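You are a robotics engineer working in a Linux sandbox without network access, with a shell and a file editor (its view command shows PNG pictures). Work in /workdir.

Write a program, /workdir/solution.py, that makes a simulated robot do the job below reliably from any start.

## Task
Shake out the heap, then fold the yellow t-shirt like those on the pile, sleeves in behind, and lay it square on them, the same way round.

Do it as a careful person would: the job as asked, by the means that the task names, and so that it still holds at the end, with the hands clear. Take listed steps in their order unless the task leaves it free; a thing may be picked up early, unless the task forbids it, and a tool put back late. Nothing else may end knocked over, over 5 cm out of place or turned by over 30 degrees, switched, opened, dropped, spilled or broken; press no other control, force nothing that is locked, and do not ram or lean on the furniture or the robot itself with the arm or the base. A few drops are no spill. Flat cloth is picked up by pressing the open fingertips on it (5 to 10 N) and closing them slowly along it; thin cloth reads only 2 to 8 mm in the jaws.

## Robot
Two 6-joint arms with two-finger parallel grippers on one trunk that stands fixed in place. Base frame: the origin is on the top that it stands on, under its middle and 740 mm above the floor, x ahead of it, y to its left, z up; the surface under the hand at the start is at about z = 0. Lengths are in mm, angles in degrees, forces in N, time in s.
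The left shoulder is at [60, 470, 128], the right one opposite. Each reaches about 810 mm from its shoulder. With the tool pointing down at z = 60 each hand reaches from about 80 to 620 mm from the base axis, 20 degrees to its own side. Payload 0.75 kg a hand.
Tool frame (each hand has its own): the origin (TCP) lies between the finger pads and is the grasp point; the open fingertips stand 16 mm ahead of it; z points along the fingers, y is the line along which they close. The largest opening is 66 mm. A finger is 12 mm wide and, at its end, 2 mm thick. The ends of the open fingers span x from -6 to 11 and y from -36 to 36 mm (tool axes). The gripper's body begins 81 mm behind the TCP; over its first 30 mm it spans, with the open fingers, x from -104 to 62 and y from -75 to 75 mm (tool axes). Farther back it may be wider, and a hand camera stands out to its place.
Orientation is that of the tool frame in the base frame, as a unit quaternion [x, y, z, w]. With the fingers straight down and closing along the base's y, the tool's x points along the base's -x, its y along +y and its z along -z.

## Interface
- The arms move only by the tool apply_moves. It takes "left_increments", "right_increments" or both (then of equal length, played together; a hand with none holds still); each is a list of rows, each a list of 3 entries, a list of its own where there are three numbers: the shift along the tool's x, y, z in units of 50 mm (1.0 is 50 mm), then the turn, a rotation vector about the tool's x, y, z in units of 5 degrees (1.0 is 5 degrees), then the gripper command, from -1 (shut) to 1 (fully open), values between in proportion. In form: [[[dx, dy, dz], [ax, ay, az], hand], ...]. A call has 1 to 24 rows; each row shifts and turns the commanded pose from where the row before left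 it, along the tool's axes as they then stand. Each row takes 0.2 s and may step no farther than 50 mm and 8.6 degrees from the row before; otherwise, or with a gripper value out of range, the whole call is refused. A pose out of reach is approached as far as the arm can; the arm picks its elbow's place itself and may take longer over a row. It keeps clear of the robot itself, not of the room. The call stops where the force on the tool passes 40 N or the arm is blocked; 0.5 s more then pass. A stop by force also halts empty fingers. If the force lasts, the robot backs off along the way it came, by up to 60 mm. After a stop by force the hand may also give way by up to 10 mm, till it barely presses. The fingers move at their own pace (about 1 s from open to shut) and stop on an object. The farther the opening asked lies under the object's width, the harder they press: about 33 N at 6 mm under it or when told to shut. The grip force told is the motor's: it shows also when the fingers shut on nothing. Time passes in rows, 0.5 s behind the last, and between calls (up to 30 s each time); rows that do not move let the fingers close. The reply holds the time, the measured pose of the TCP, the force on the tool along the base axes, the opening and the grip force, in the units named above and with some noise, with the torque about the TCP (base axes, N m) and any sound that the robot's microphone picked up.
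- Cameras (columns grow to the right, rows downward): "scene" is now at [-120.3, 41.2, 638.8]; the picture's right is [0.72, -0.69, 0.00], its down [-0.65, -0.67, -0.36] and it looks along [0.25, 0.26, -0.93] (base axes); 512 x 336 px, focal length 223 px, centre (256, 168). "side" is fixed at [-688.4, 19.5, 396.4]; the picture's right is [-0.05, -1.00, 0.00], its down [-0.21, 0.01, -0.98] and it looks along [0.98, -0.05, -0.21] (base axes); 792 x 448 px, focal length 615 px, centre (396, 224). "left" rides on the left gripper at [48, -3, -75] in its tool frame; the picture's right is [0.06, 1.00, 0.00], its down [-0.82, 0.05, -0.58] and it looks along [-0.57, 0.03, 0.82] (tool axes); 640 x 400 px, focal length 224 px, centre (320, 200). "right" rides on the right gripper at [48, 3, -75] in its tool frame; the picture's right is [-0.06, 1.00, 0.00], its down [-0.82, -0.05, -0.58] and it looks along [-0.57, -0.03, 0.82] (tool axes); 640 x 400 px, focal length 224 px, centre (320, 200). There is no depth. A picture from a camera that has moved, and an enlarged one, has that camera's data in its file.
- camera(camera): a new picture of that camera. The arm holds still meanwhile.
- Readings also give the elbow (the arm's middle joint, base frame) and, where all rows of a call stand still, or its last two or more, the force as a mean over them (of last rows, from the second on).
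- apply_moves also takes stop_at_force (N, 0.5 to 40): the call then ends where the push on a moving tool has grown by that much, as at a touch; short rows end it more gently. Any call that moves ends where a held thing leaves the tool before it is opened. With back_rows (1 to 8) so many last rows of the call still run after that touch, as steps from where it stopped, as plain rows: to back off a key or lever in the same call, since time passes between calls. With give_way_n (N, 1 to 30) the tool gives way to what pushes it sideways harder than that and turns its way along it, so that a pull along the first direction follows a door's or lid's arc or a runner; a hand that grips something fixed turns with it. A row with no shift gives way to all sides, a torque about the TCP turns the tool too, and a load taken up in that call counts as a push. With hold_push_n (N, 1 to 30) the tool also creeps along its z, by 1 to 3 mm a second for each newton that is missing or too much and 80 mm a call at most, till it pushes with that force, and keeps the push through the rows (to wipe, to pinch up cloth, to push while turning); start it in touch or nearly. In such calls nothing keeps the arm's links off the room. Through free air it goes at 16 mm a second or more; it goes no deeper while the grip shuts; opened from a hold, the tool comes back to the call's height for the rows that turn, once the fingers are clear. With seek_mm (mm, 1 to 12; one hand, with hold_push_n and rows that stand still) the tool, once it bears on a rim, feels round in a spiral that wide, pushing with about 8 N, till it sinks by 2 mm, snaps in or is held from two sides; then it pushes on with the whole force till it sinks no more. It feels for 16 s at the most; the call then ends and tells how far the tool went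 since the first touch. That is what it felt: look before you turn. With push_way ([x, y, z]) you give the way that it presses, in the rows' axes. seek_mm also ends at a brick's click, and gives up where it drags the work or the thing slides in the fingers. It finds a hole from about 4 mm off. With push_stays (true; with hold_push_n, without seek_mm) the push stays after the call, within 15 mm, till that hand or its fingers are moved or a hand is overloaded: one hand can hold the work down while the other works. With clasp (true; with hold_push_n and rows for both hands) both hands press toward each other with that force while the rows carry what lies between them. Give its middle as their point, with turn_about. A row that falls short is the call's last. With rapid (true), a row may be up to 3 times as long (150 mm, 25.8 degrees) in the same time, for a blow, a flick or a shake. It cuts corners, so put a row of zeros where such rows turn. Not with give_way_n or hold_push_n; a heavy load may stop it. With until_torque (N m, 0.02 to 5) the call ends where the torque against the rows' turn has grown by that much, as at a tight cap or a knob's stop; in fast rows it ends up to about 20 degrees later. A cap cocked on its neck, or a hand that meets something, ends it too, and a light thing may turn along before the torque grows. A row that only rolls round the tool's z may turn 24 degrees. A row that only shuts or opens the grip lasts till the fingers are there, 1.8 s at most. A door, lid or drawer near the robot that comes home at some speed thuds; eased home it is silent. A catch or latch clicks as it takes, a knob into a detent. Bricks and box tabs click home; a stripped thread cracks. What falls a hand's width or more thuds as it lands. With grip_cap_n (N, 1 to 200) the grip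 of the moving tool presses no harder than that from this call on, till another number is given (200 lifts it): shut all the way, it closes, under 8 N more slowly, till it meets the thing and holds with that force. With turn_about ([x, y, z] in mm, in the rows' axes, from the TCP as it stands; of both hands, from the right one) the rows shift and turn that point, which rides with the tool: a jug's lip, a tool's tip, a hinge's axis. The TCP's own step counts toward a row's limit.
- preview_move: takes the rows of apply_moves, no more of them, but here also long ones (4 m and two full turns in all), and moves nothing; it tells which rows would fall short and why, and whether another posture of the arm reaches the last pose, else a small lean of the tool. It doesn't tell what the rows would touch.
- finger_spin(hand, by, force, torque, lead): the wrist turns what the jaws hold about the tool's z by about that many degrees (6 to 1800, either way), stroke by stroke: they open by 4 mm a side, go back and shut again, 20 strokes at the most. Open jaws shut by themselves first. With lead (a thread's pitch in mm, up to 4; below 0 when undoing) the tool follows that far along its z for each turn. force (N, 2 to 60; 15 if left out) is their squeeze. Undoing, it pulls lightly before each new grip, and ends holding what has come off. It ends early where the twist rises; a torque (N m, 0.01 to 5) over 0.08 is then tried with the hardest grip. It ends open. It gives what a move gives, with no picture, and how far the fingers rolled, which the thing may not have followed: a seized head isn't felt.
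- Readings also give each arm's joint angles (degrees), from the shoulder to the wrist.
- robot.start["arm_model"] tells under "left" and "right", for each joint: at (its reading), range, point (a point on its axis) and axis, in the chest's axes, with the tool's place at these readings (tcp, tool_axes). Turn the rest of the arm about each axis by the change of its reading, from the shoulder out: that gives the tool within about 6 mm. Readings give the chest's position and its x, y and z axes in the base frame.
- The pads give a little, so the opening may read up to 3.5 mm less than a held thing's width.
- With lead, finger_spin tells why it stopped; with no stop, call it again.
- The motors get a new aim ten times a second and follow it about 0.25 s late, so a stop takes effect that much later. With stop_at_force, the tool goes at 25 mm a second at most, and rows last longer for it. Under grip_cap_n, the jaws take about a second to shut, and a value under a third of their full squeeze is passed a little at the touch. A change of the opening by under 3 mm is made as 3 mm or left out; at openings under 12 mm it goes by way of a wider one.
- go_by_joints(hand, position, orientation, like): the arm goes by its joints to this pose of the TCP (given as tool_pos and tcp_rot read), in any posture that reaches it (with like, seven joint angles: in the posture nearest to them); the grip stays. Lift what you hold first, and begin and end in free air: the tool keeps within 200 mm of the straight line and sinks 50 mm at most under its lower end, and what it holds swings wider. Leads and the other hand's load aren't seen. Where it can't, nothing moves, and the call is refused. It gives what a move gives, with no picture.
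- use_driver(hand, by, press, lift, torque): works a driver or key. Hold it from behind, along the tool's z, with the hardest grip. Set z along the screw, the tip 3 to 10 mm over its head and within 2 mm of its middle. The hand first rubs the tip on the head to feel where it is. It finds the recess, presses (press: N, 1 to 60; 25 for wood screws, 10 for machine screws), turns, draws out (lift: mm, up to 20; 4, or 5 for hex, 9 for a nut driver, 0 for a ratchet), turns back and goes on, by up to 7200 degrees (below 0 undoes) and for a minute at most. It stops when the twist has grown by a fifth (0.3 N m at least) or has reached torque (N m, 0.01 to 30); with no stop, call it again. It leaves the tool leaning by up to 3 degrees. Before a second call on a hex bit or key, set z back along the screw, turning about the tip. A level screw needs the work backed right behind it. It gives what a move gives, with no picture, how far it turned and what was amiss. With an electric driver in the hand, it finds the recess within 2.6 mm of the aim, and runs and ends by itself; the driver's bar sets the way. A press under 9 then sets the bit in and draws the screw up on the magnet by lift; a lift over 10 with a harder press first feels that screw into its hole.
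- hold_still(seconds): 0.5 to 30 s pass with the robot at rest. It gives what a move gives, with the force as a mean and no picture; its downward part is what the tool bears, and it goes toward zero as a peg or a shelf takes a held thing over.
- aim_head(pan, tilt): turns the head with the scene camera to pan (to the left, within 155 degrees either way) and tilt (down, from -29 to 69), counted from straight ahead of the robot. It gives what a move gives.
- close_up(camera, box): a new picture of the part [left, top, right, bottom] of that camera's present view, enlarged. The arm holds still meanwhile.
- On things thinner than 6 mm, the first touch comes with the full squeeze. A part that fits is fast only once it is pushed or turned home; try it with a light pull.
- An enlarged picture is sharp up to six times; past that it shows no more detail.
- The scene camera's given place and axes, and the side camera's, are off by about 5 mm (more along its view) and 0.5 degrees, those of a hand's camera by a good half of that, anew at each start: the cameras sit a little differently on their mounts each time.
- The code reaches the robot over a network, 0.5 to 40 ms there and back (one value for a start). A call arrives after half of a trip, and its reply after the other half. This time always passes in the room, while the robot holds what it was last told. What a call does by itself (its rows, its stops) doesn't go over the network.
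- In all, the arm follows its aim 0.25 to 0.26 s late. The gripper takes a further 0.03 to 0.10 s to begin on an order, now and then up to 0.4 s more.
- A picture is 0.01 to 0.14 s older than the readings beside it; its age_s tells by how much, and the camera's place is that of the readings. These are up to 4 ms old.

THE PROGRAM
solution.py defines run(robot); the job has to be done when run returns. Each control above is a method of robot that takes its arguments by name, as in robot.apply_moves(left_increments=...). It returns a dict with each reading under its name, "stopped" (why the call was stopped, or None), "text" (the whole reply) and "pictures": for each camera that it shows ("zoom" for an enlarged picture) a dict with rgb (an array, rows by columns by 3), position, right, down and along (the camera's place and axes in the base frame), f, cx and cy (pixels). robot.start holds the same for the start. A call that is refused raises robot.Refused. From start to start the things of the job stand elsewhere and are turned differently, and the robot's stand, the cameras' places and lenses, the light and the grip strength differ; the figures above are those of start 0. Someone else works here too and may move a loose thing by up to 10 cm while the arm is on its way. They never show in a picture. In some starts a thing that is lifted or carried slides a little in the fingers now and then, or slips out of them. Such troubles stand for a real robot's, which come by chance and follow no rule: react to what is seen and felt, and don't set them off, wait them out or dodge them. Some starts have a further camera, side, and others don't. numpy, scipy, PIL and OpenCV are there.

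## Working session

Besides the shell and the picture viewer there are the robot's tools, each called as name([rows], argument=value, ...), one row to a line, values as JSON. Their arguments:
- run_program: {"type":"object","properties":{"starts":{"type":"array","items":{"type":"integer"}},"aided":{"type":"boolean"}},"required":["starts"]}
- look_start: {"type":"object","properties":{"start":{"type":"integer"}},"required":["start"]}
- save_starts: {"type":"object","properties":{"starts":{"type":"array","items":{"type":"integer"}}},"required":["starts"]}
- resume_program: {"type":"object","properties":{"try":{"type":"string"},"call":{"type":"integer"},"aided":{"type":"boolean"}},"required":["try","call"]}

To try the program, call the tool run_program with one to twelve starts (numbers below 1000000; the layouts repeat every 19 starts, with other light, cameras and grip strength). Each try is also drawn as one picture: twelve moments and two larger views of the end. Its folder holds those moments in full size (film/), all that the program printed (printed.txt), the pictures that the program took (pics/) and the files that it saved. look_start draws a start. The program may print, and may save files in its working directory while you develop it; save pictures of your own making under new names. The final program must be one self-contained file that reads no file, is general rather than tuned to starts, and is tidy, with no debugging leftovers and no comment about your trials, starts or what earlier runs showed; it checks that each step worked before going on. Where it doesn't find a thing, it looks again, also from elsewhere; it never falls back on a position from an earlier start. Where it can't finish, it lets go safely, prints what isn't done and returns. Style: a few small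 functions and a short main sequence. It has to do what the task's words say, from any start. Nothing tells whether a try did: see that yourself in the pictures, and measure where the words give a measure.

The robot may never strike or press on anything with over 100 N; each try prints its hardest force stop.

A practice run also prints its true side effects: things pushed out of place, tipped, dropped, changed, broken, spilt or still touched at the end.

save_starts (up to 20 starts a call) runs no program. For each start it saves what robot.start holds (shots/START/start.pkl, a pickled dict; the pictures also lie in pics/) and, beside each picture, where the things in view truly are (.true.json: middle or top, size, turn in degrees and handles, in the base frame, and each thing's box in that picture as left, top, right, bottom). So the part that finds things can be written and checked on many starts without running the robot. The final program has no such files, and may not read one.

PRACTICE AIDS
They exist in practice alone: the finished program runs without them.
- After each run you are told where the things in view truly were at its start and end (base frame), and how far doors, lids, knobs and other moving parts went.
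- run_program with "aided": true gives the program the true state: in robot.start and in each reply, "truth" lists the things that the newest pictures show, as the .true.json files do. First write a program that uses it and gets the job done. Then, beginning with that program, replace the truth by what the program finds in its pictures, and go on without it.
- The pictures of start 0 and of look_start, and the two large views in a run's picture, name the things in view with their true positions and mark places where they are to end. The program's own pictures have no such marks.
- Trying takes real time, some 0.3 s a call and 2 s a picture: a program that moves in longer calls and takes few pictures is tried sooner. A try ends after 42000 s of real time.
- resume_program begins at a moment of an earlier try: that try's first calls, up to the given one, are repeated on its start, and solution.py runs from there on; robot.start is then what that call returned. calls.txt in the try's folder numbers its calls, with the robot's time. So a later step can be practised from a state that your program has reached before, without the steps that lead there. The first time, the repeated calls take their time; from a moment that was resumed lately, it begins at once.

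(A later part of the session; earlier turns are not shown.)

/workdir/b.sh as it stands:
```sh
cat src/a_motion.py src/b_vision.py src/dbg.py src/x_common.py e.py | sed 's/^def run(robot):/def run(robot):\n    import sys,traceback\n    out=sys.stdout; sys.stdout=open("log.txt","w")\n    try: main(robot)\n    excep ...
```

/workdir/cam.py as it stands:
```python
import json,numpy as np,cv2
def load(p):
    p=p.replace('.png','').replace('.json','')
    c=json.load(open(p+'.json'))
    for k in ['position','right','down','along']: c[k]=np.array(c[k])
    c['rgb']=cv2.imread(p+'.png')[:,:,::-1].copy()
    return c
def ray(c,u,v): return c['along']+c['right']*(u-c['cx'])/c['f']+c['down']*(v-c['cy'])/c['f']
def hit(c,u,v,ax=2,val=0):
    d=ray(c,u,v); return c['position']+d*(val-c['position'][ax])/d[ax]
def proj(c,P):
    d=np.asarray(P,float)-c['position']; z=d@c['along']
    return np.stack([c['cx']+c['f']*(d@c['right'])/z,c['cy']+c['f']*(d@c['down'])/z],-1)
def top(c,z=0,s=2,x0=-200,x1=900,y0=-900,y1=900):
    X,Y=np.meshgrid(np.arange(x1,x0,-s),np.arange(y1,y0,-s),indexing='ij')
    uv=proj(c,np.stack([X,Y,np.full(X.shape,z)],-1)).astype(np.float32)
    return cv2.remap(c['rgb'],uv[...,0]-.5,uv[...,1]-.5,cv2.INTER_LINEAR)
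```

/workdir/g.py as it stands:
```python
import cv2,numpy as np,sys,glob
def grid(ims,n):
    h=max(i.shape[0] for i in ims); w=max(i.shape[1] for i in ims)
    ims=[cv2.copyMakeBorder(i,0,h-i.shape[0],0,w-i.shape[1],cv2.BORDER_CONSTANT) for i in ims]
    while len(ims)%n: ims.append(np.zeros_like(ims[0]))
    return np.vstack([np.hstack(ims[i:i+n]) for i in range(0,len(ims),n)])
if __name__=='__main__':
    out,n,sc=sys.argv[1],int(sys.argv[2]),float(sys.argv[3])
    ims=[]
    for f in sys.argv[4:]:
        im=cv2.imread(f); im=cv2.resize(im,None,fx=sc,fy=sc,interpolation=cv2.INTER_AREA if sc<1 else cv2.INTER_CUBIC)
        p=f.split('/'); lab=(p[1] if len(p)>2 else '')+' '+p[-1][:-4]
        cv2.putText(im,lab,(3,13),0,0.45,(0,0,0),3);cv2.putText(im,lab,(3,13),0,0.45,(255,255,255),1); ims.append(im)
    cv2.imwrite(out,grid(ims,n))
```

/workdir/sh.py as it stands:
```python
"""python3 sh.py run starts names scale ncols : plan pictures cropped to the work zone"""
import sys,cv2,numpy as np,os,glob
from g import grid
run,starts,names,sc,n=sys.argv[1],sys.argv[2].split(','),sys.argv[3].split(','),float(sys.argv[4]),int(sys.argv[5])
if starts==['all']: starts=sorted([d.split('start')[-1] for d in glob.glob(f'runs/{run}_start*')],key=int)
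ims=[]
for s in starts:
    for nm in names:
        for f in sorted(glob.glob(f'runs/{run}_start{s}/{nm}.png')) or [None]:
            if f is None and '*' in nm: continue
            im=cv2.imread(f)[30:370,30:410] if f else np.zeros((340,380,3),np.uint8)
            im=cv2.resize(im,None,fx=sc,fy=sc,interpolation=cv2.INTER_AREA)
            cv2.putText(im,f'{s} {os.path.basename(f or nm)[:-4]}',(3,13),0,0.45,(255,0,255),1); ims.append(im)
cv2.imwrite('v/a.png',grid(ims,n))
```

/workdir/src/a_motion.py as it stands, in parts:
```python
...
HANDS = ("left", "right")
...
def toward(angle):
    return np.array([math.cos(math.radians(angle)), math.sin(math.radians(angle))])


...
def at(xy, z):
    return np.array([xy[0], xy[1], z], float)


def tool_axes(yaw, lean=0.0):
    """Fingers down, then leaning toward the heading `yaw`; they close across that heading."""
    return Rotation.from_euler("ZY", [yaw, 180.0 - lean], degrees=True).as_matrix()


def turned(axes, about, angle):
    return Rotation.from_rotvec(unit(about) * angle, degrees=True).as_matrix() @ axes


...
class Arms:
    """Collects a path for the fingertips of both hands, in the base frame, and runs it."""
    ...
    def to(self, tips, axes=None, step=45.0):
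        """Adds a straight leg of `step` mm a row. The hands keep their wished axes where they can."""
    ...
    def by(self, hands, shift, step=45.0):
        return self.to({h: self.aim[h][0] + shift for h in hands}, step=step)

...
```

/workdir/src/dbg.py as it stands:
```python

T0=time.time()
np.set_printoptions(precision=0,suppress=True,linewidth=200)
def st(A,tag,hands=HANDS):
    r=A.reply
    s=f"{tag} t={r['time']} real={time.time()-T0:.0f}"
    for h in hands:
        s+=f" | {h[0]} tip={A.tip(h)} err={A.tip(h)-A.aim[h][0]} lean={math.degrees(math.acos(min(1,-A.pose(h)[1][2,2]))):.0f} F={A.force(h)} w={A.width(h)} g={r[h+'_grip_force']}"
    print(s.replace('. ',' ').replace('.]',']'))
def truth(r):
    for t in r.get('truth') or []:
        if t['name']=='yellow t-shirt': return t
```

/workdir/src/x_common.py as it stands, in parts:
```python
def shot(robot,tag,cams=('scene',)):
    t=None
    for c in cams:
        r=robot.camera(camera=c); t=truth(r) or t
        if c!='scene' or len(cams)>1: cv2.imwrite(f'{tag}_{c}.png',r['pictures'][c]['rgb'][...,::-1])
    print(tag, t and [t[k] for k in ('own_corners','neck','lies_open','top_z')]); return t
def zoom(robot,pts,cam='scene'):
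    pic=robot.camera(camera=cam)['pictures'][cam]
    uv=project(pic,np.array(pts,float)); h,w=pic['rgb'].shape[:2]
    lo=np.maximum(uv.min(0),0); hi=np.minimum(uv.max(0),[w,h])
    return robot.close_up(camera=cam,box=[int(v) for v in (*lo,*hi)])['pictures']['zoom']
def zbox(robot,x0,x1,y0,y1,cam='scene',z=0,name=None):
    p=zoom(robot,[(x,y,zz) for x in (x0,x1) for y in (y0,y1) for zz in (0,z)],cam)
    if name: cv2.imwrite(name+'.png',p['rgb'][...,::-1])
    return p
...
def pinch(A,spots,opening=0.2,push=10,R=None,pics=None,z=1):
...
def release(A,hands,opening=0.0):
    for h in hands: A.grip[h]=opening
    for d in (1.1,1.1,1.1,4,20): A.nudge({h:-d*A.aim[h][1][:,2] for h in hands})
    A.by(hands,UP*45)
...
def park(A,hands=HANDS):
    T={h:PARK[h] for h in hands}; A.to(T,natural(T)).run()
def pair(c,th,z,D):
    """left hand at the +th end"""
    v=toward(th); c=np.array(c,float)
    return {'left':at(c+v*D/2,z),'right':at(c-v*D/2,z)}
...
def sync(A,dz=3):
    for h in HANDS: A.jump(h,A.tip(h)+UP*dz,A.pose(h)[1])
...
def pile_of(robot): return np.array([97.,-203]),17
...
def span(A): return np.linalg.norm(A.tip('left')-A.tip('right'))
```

```bash
cd /workdir; R=runs/014_start1; cut -c1-260 $R/log.txt;  python3 g.py v/b.png 4 0.75 $R/t[0-3]_side.png $R/t[0-3]_right.png $R/end_top.png $R/end_side.png runs/013_start1/r0_left.png runs/013_start1/r0_right.png
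```

```text
tent t=106.4 real=198 | l tip=[404 216 179] err=[ -2  -1 -21] lean=28 F=[-1 -2 -6] w=1.9 g=33.3 | r tip=[423  41 162] err=[  2   0 -38] lean=25 F=[-2 -1 -6] w=4.5 g=33.2
t0 [[[288.0, 163.0, 2.0], [297.0, 68.0, 2.0], [409.0, 98.0, 1.0], [388.0, 124.0, 3.0]], [544.0, 113.0, 2.0], 0.31, 184.0]
tent t=107.9 real=224 | l tip=[405 216 210] err=[ -0  -1 -20] lean=28 F=[ 1 -2 -6] w=1.9 g=33.1 | r tip=[423  45 197] err=[  2   3 -33] lean=34 F=[16 18  6] w=4.5 g=33.0
t1 [[[327.0, 166.0, 2.0], [340.0, 61.0, 2.0], [414.0, 111.0, 42.0], [370.0, 157.0, 4.0]], [499.0, 99.0, 2.0], 0.24, 220.0]
tent t=109.2 real=245 | l tip=[405 216 300] err=[ -1  -1 -10] lean=29 F=[-7  2 -8] w=1.9 g=32.9 | r tip=[425  46 273] err=[  4   5 -37] lean=45 F=[ 4  5 -1] w=4.5 g=32.7
t2 [[[375.0, 236.0, 59.0], [405.0, 59.0, 58.0], [419.0, 121.0, 126.0], [392.0, 203.0, 77.0]], [455.0, 110.0, 60.0], 0.14, 306.0]
edge t=111.2 real=279 | l tip=[266 -58 300] err=[  4   2 -10] lean=41 F=[-11  16 -11] w=1.9 g=33.3 | r tip=[ 319 -222  299] err=[  4   7 -11] lean=5 F=[9 8 7] w=4.5 g=33.5
t3 [[[201.0, -58.0, 63.0], [285.0, -252.0, 73.0], [286.0, -182.0, 128.0], [227.0, -83.0, 79.0]], [300.0, -182.0, 63.0], 0.15, 314.0]
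on t=115.0 real=351 | l tip=[ -32 -147   62] err=[ 4  4 -8] lean=34 F=[ 0 13  1] w=1.9 g=32.9 | r tip=[  16 -318   72] err=[-0  2  2] lean=5 F=[2 1 5] w=4.5 g=33.1
end [[[118.0, -56.0, 2.0], [205.0, -307.0, 11.0], [157.0, -253.0, 49.0], [140.0, -90.0, 50.0]], [214.0, -213.0, 43.0], 0.37, 71.0]
```

View /workdir/v/b.png

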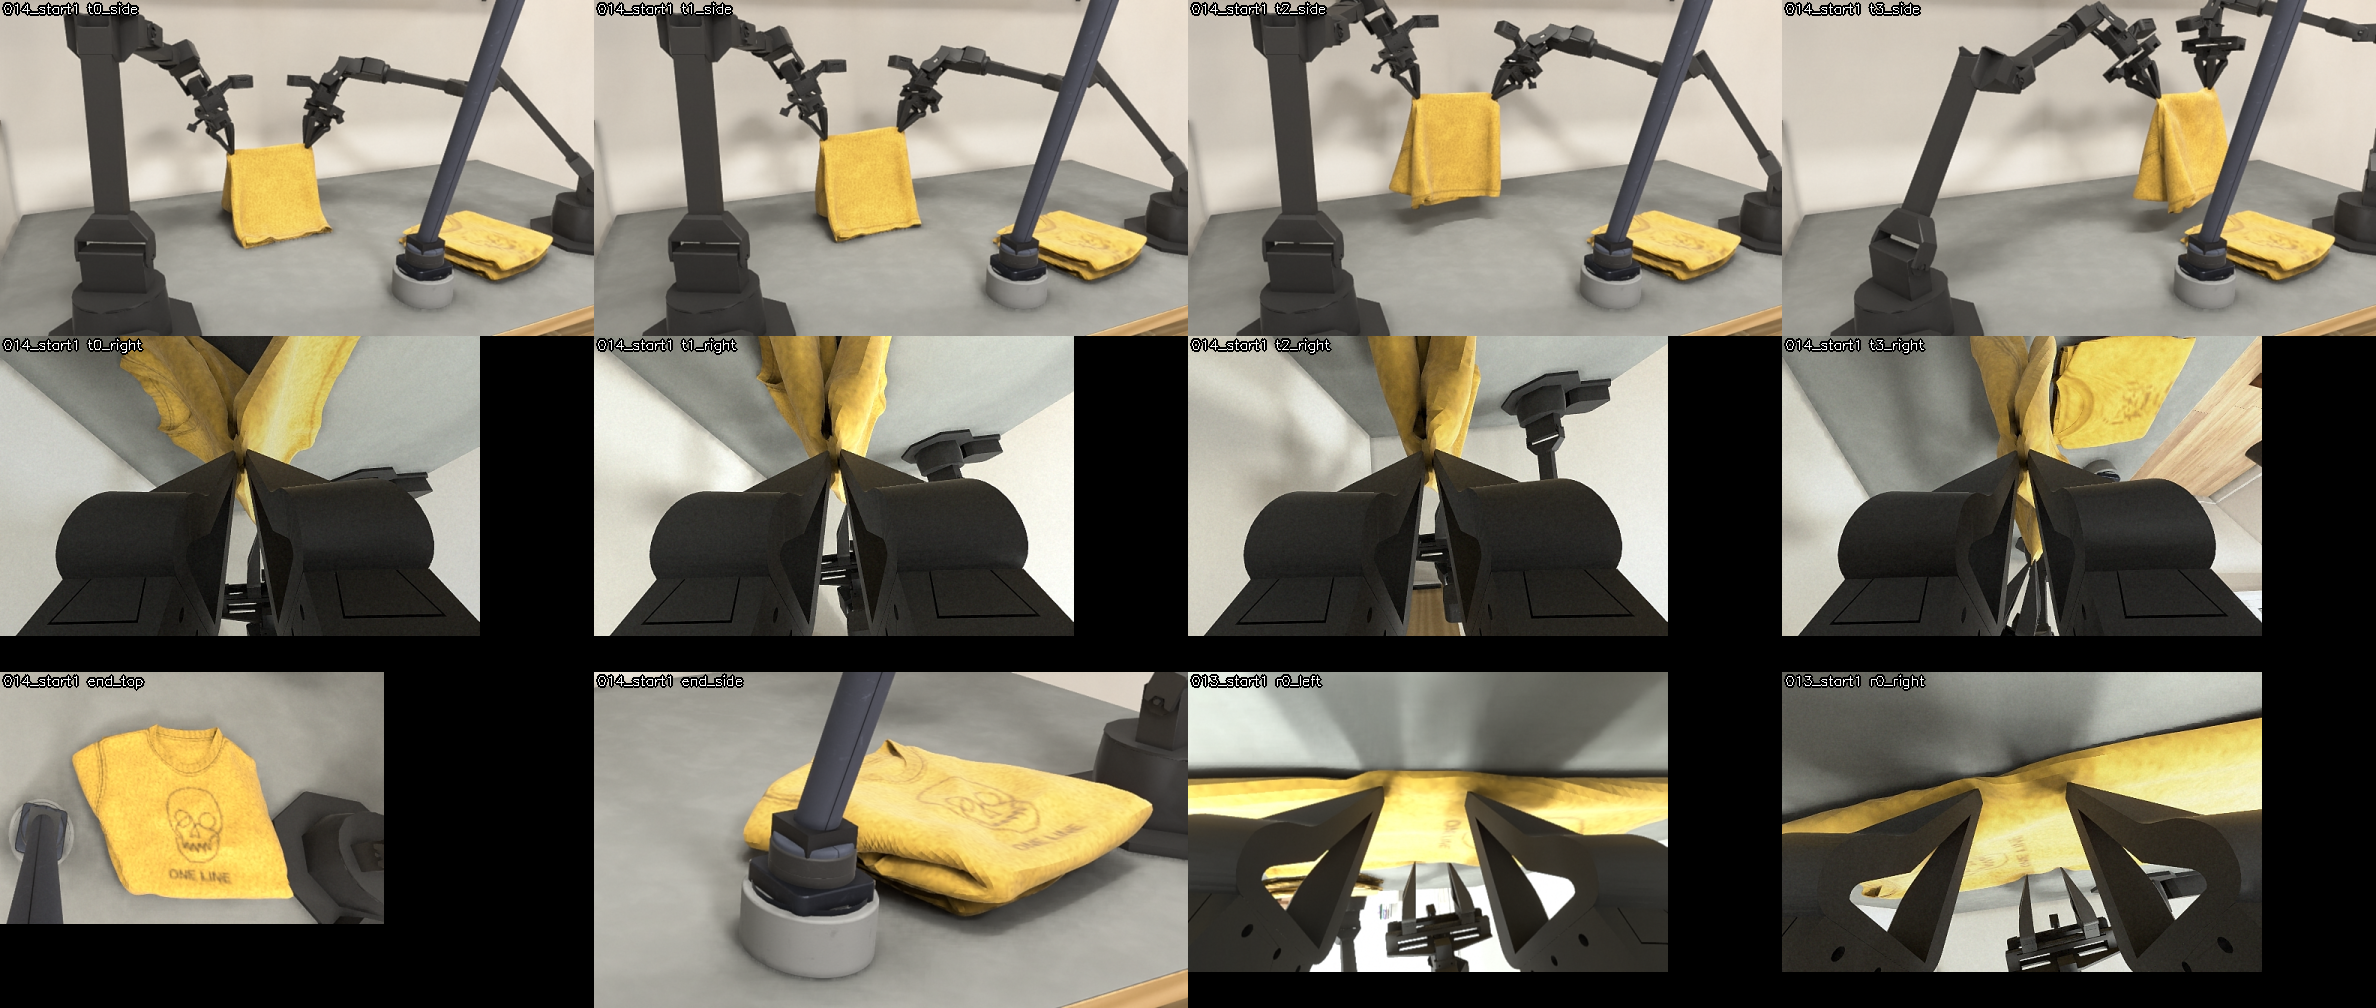

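```bash
cd /workdir
grep -h "^pinch\|^mid hang" runs/011_start1/log.txt | cut -c1-220; cat > /tmp/i.py <<'E'
import sys; sys.path.insert(0,'/workdir')
from cam import *
from g import grid
ims=[]
import glob
for run in ('011','012','013'):
  for h,sg in (('left',1),('right',-1)):
    ref=cv2.imread(f'runs/{run}_start1/r0_{h}.png')
    f=[f for f in glob.glob(f'runs/{run}_start1/pics/*_{h}.png') if abs(cv2.imread(f).astype(int)-ref).mean()<0.5][0]
    c=load(f)
    Ct=np.array([[.06*sg,1,0],[-.82,.05*sg,-.58],[-.57,.03*sg,.82]]); u,s,vt=np.linalg.svd(Ct); Ct=u@vt
    R=np.array([c['right'],c['down'],c['along']]).T@Ct
    tip=c['position']+R@np.array([-48,3*sg,91.])
    y=R[:,1].copy(); y[2]=0; y/=np.linalg.norm(y); x=np.cross(y,[0,0,1])
    X,Y=np.meshgrid(np.arange(-60,40,.25),np.arange(-70,70,.25),indexing='ij')
    uv=proj(c,tip+X[...,None]*x+Y[...,None]*y).astype(np.float32)
    im=cv2.remap(c['rgb'][...,::-1].copy(),uv[...,0]-.5,uv[...,1]-.5,cv2.INTER_LINEAR)
    for k in range(0,400,40): cv2.line(im,(270,k),(290,k),(0,0,255) if k==240 else (255,0,0),1)
    cv2.putText(im,run+h,(3,15),0,.5,(255,0,255)); ims.append(im)
cv2.imwrite('v/a.png',grid(ims[0::2]+ims[1::2],3))
E
python3 /tmp/i.py
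```

```text
pinch t=61.2 real=147 | l tip=[257 288   2] err=[ 2 -2  3] lean=1 F=[ 1 -1 16] w=2.6 g=33.3 | r tip=[265 -38  -1] err=[ 1 -1  1] lean=0 F=[ 1  0 11] w=1.8 g=32.7
pinch t=81.5 real=348 | l tip=[551  15   1] err=[ 1 -2  7] lean=36 F=[ 3 -6 10] w=3.5 g=11.6 | r tip=[99 20  1] err=[-1  3  5] lean=1 F=[-0  5 14] w=4.2 g=7.7
pinch t=97.8 real=533 | l tip=[352 172   8] err=[-0 -2  5] lean=25 F=[-1 -0 12] w=2.6 g=6.3 | r tip=[353   5  -0] err=[1 1 3] lean=15 F=[ 1  2 11] w=4.2 g=7.1
mid hang t=100.0 real=572 | l tip=[350 176 314] err=[-2 -0 -6] lean=25 F=[-9  4 -8] w=2.4 g=5.9 | r tip=[351   4 309] err=[ -1   2 -11] lean=28 F=[-11 -14 -11] w=3.8 g=5.8
```

View /workdir/v/a.png

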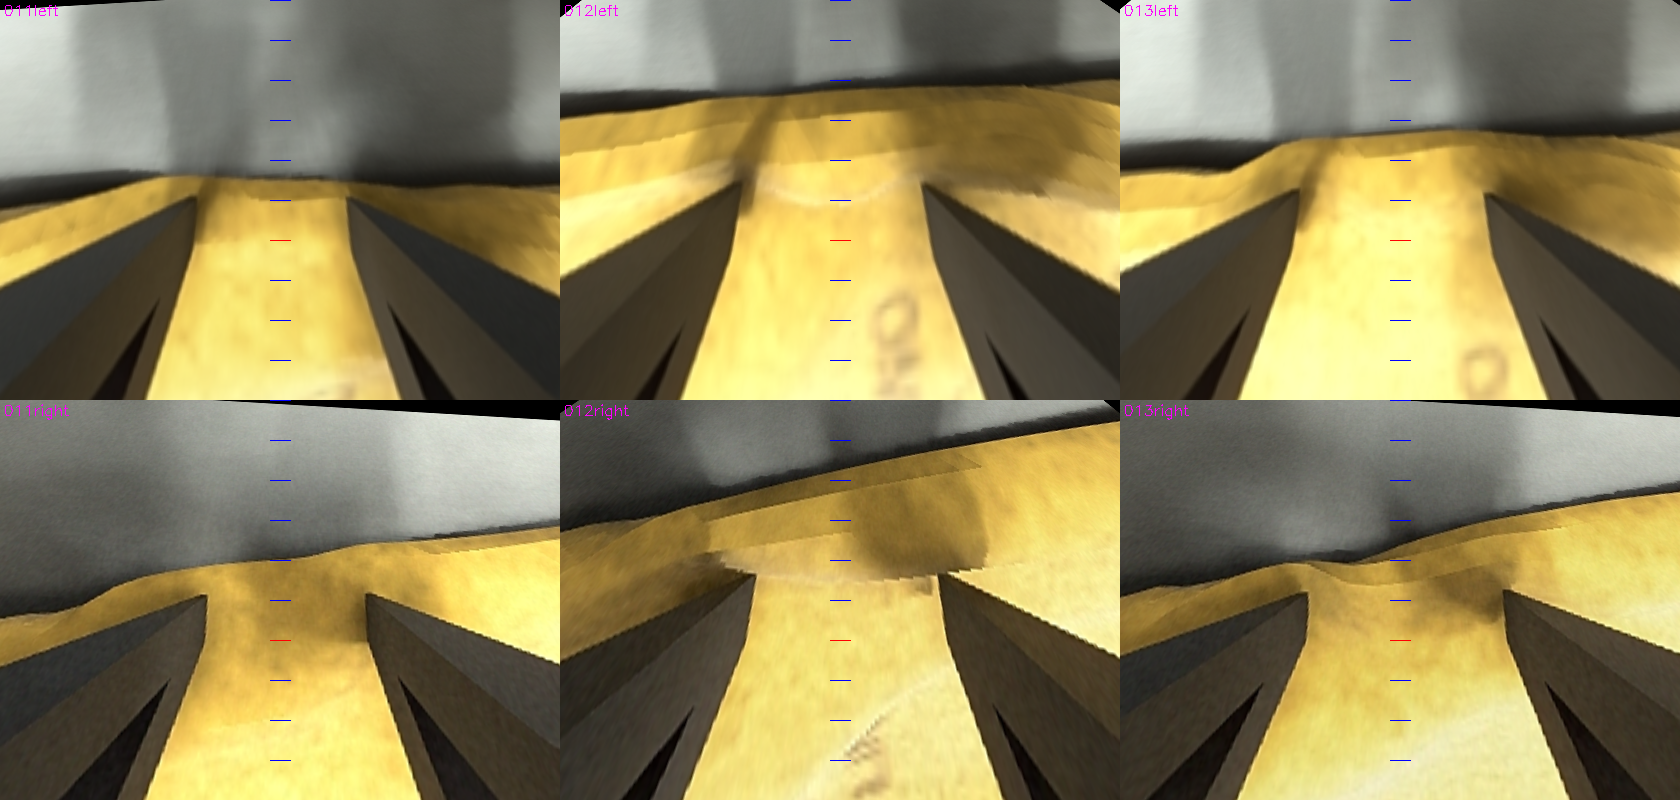

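```bash
cd /workdir; cp e.py e014.py; cat > e.py <<'E'
def run(robot):
    A=Arms(robot); sync(A,8)
    a=5; u,v=toward(a),toward(a+90)
    D=span(A)+2; m=(A.tip('left')+A.tip('right'))[:2]/2
    c,b=pile_of(robot); w=toward(b); H=178
    def see(n):
        st(A,n); shot(robot,n,('side','left','right'))
    A.to(pair(m+u*30,a+90,H+10,D),step=35).run(); see('t0')
    A.to(pair(m-u*290,a+90,H-10,D),step=35).run(); see('t1')
    A.to(pair(m-u*200-v*40,a+90,H,D),step=35).to(pair(c+w*150,b+90,H,D),step=35).run(); see('t2')
    R={'left':turned(tool_axes(b-90),at(toward(-140-90),0),35),'right':tool_axes(b+90,5)}
    A.to(pair(c+w*20,b+90,H,D),R,step=35).to(pair(c-w*90,b+90,95,D),step=30).to(pair(c-w*112,b+90,70,D),step=25).run(); see('t3')
    release(A,HANDS,-0.3); A.by(HANDS,np.array([60,0,100.])); park(A); shot(robot,'end')
    zbox(robot,c[0]-190,c[0]+190,c[1]-190,c[1]+190,z=60,name='end_top'); zbox(robot,c[0]-190,c[0]+190,c[1]-190,c[1]+190,z=100,cam='side',name='end_side')
E
sh b.sh
```

```text
(no output)
```

resume_program(try="013_start1", call=76, aided=true)

```text
start 1: the program ran to its end; ended at 121 s after 24 calls; force stops 0; side effects: none; picture: runs/015_start1/film.png
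truly, at the start (base frame, mm): yellow t-shirt middle [79.0, 212.0, 36.0], its own corners (two of the hem, then the upper outer ends) [[6.0, 216.0, 3.0], [91.0, 233.0, 20.0], [95.0, 111.0, 1.0], [25.0, 289.0, 1.0]], the middle of its top edge [171.0, 164.0, 3.0], 17% lying open; folded yellow t-shirt middle [97.0, -203.0, 31.0], turned -73.0 degrees; folded yellow t-shirt middle [106.0, -190.0, 10.0], turned -76.0 degrees
truly, at the end (base frame, mm): yellow t-shirt middle [82.0, -218.0, 51.0], its own corners (two of the hem, then the upper outer ends) [[177.0, -123.0, 48.0], [196.0, -251.0, 52.0], [139.0, -225.0, 47.0], [168.0, -164.0, 47.0]], the middle of its top edge [207.0, -222.0, 46.0], 33% lying open; folded yellow t-shirt middle [91.0, -205.0, 31.0], turned -75.0 degrees; folded yellow t-shirt middle [106.0, -190.0, 10.0], turned -76.0 degrees
```

```bash
cd /workdir; R=runs/015_start1; cut -c1-260 $R/log.txt;  python3 g.py v/b.png 4 0.7 $R/t[0-3]_side.png $R/t[0-3]_left.png $R/t[1-2]_right.png $R/end_top.png $R/end_side.png
```

```text
t0 t=106.4 real=93 | l tip=[431 219 182] err=[-4 -0 -6] lean=29 F=[-10   2  -3] w=1.9 g=33.3 | r tip=[448  44 164] err=[ -3  -0 -24] lean=34 F=[-8 -6 -4] w=4.5 g=33.2
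t0 [[[322.0, 165.0, 2.0], [334.0, 70.0, 2.0], [429.0, 110.0, 11.0], [384.0, 142.0, 3.0]], [557.0, 116.0, 2.0], 0.29, 187.0]
t1 t=109.2 real=141 | l tip=[121 191 161] err=[ 4 -1 -7] lean=19 F=[ 4 -9  2] w=1.9 g=33.5 | r tip=[135  16 150] err=[  3   0 -18] lean=25 F=[ 3 12  2] w=4.5 g=32.7
t1 [[[251.0, 169.0, 3.0], [246.0, 58.0, 5.0], [192.0, 96.0, 14.0], [230.0, 129.0, 6.0]], [278.0, 85.0, 2.0], 0.23, 166.0]
t2 t=112.1 real=197 | l tip=[213 -69 169] err=[-2  5 -9] lean=28 F=[-4 13 -4] w=1.9 g=33.1 | r tip=[ 267 -241  172] err=[ 1  3 -6] lean=27 F=[6 6 1] w=4.5 g=32.9
t2 [[[274.0, -55.0, 3.0], [313.0, -164.0, 4.0], [267.0, -154.0, 23.0], [277.0, -104.0, 6.0]], [348.0, -134.0, 2.0], 0.19, 193.0]
t3 t=115.2 real=264 | l tip=[ -32 -147   62] err=[ 4  4 -8] lean=34 F=[ 2 17  0] w=1.9 g=33.5 | r tip=[  17 -318   73] err=[1 2 3] lean=6 F=[2 0 5] w=4.5 g=33.0
t3 [[[176.0, -123.0, 49.0], [196.0, -250.0, 52.0], [139.0, -225.0, 48.0], [168.0, -164.0, 47.0]], [207.0, -222.0, 46.0], 0.32, 85.0]
end [[[177.0, -123.0, 48.0], [196.0, -251.0, 52.0], [139.0, -225.0, 47.0], [168.0, -164.0, 47.0]], [207.0, -222.0, 46.0], 0.33, 81.0]
```

View /workdir/v/b.png

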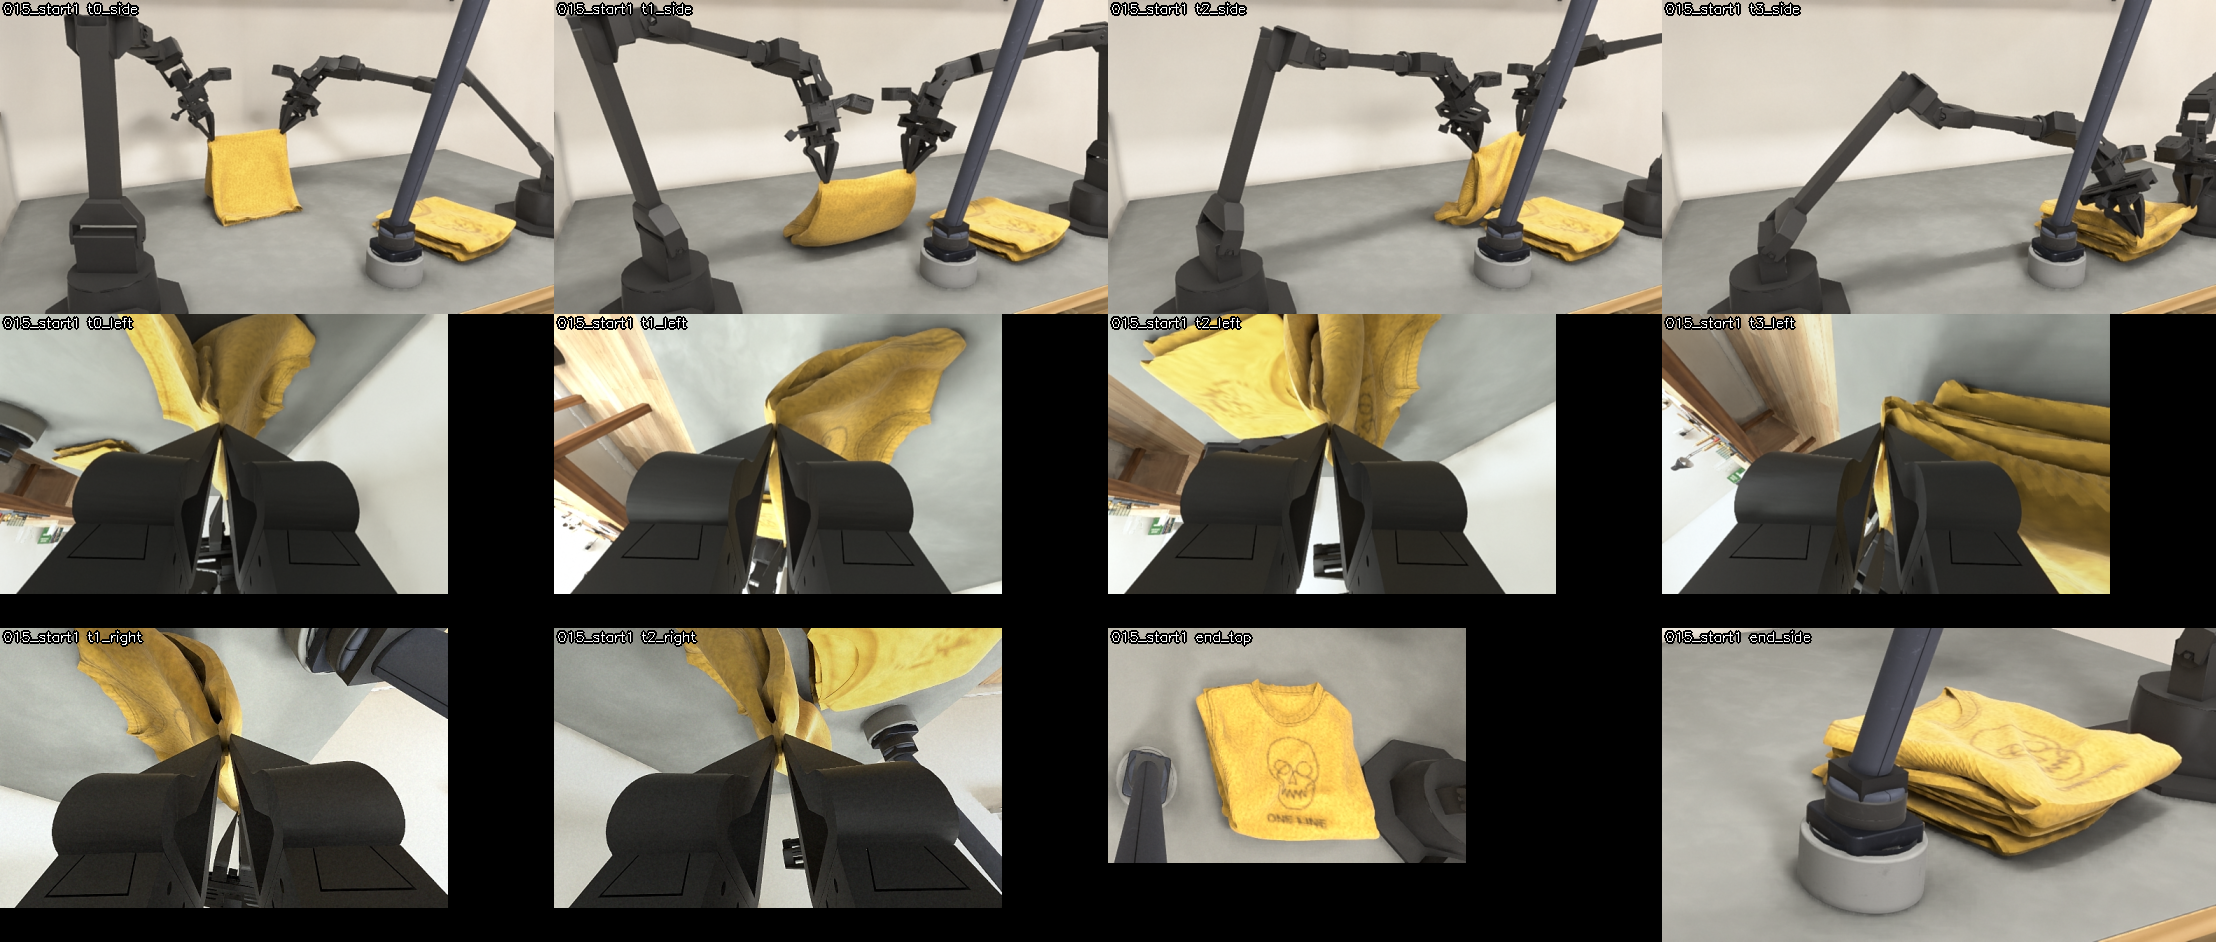

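```bash
cd /workdir; cp e.py e015.py
cat > /tmp/i.py <<'E'
import sys,glob; sys.path.insert(0,'/workdir')
from cam import *
import math
f=sorted(glob.glob('runs/015_start1/pics/*zoom.png'))[-2]; c=load(f)
im=top(c,55,.5,-100,300,-400,0)[...,::-1].copy()
C=np.array([91,-205.]); a=math.radians(15); u=np.array([math.cos(a),math.sin(a)]); v=np.array([-u[1],u[0]])
for g,col in ((0,(255,0,0)),(25,(0,0,255))):
    Q=[C+i*(122+g)*u+j*(107.5+g)*v for i,j in ((1,1),(1,-1),(-1,-1),(-1,1))]
    cv2.polylines(im,[np.int32([[-q[1]*2,(300-q[0])*2] for q in Q])],True,col)
c=load(sorted(glob.glob('runs/013_start1/pics/*scene.png'))[0])
im2=top(c,41,.5,-100,300,-400,0)[...,::-1].copy()
C=np.array([97,-203.]); a=math.radians(17); u=np.array([math.cos(a),math.sin(a)]); v=np.array([-u[1],u[0]])
Q=[C+i*(122)*u+j*(107.5)*v for i,j in ((1,1),(1,-1),(-1,-1),(-1,1))]
cv2.polylines(im2,[np.int32([[-q[1]*2,(300-q[0])*2] for q in Q])],True,(255,0,0))
cv2.imwrite('v/a.png',np.hstack([im,im2]))
E
python3 /tmp/i.py; cp v/a.png v/b.png; python3 sh.py 007 all 'spread*' 0.9 7
```

```text
(no output)
```

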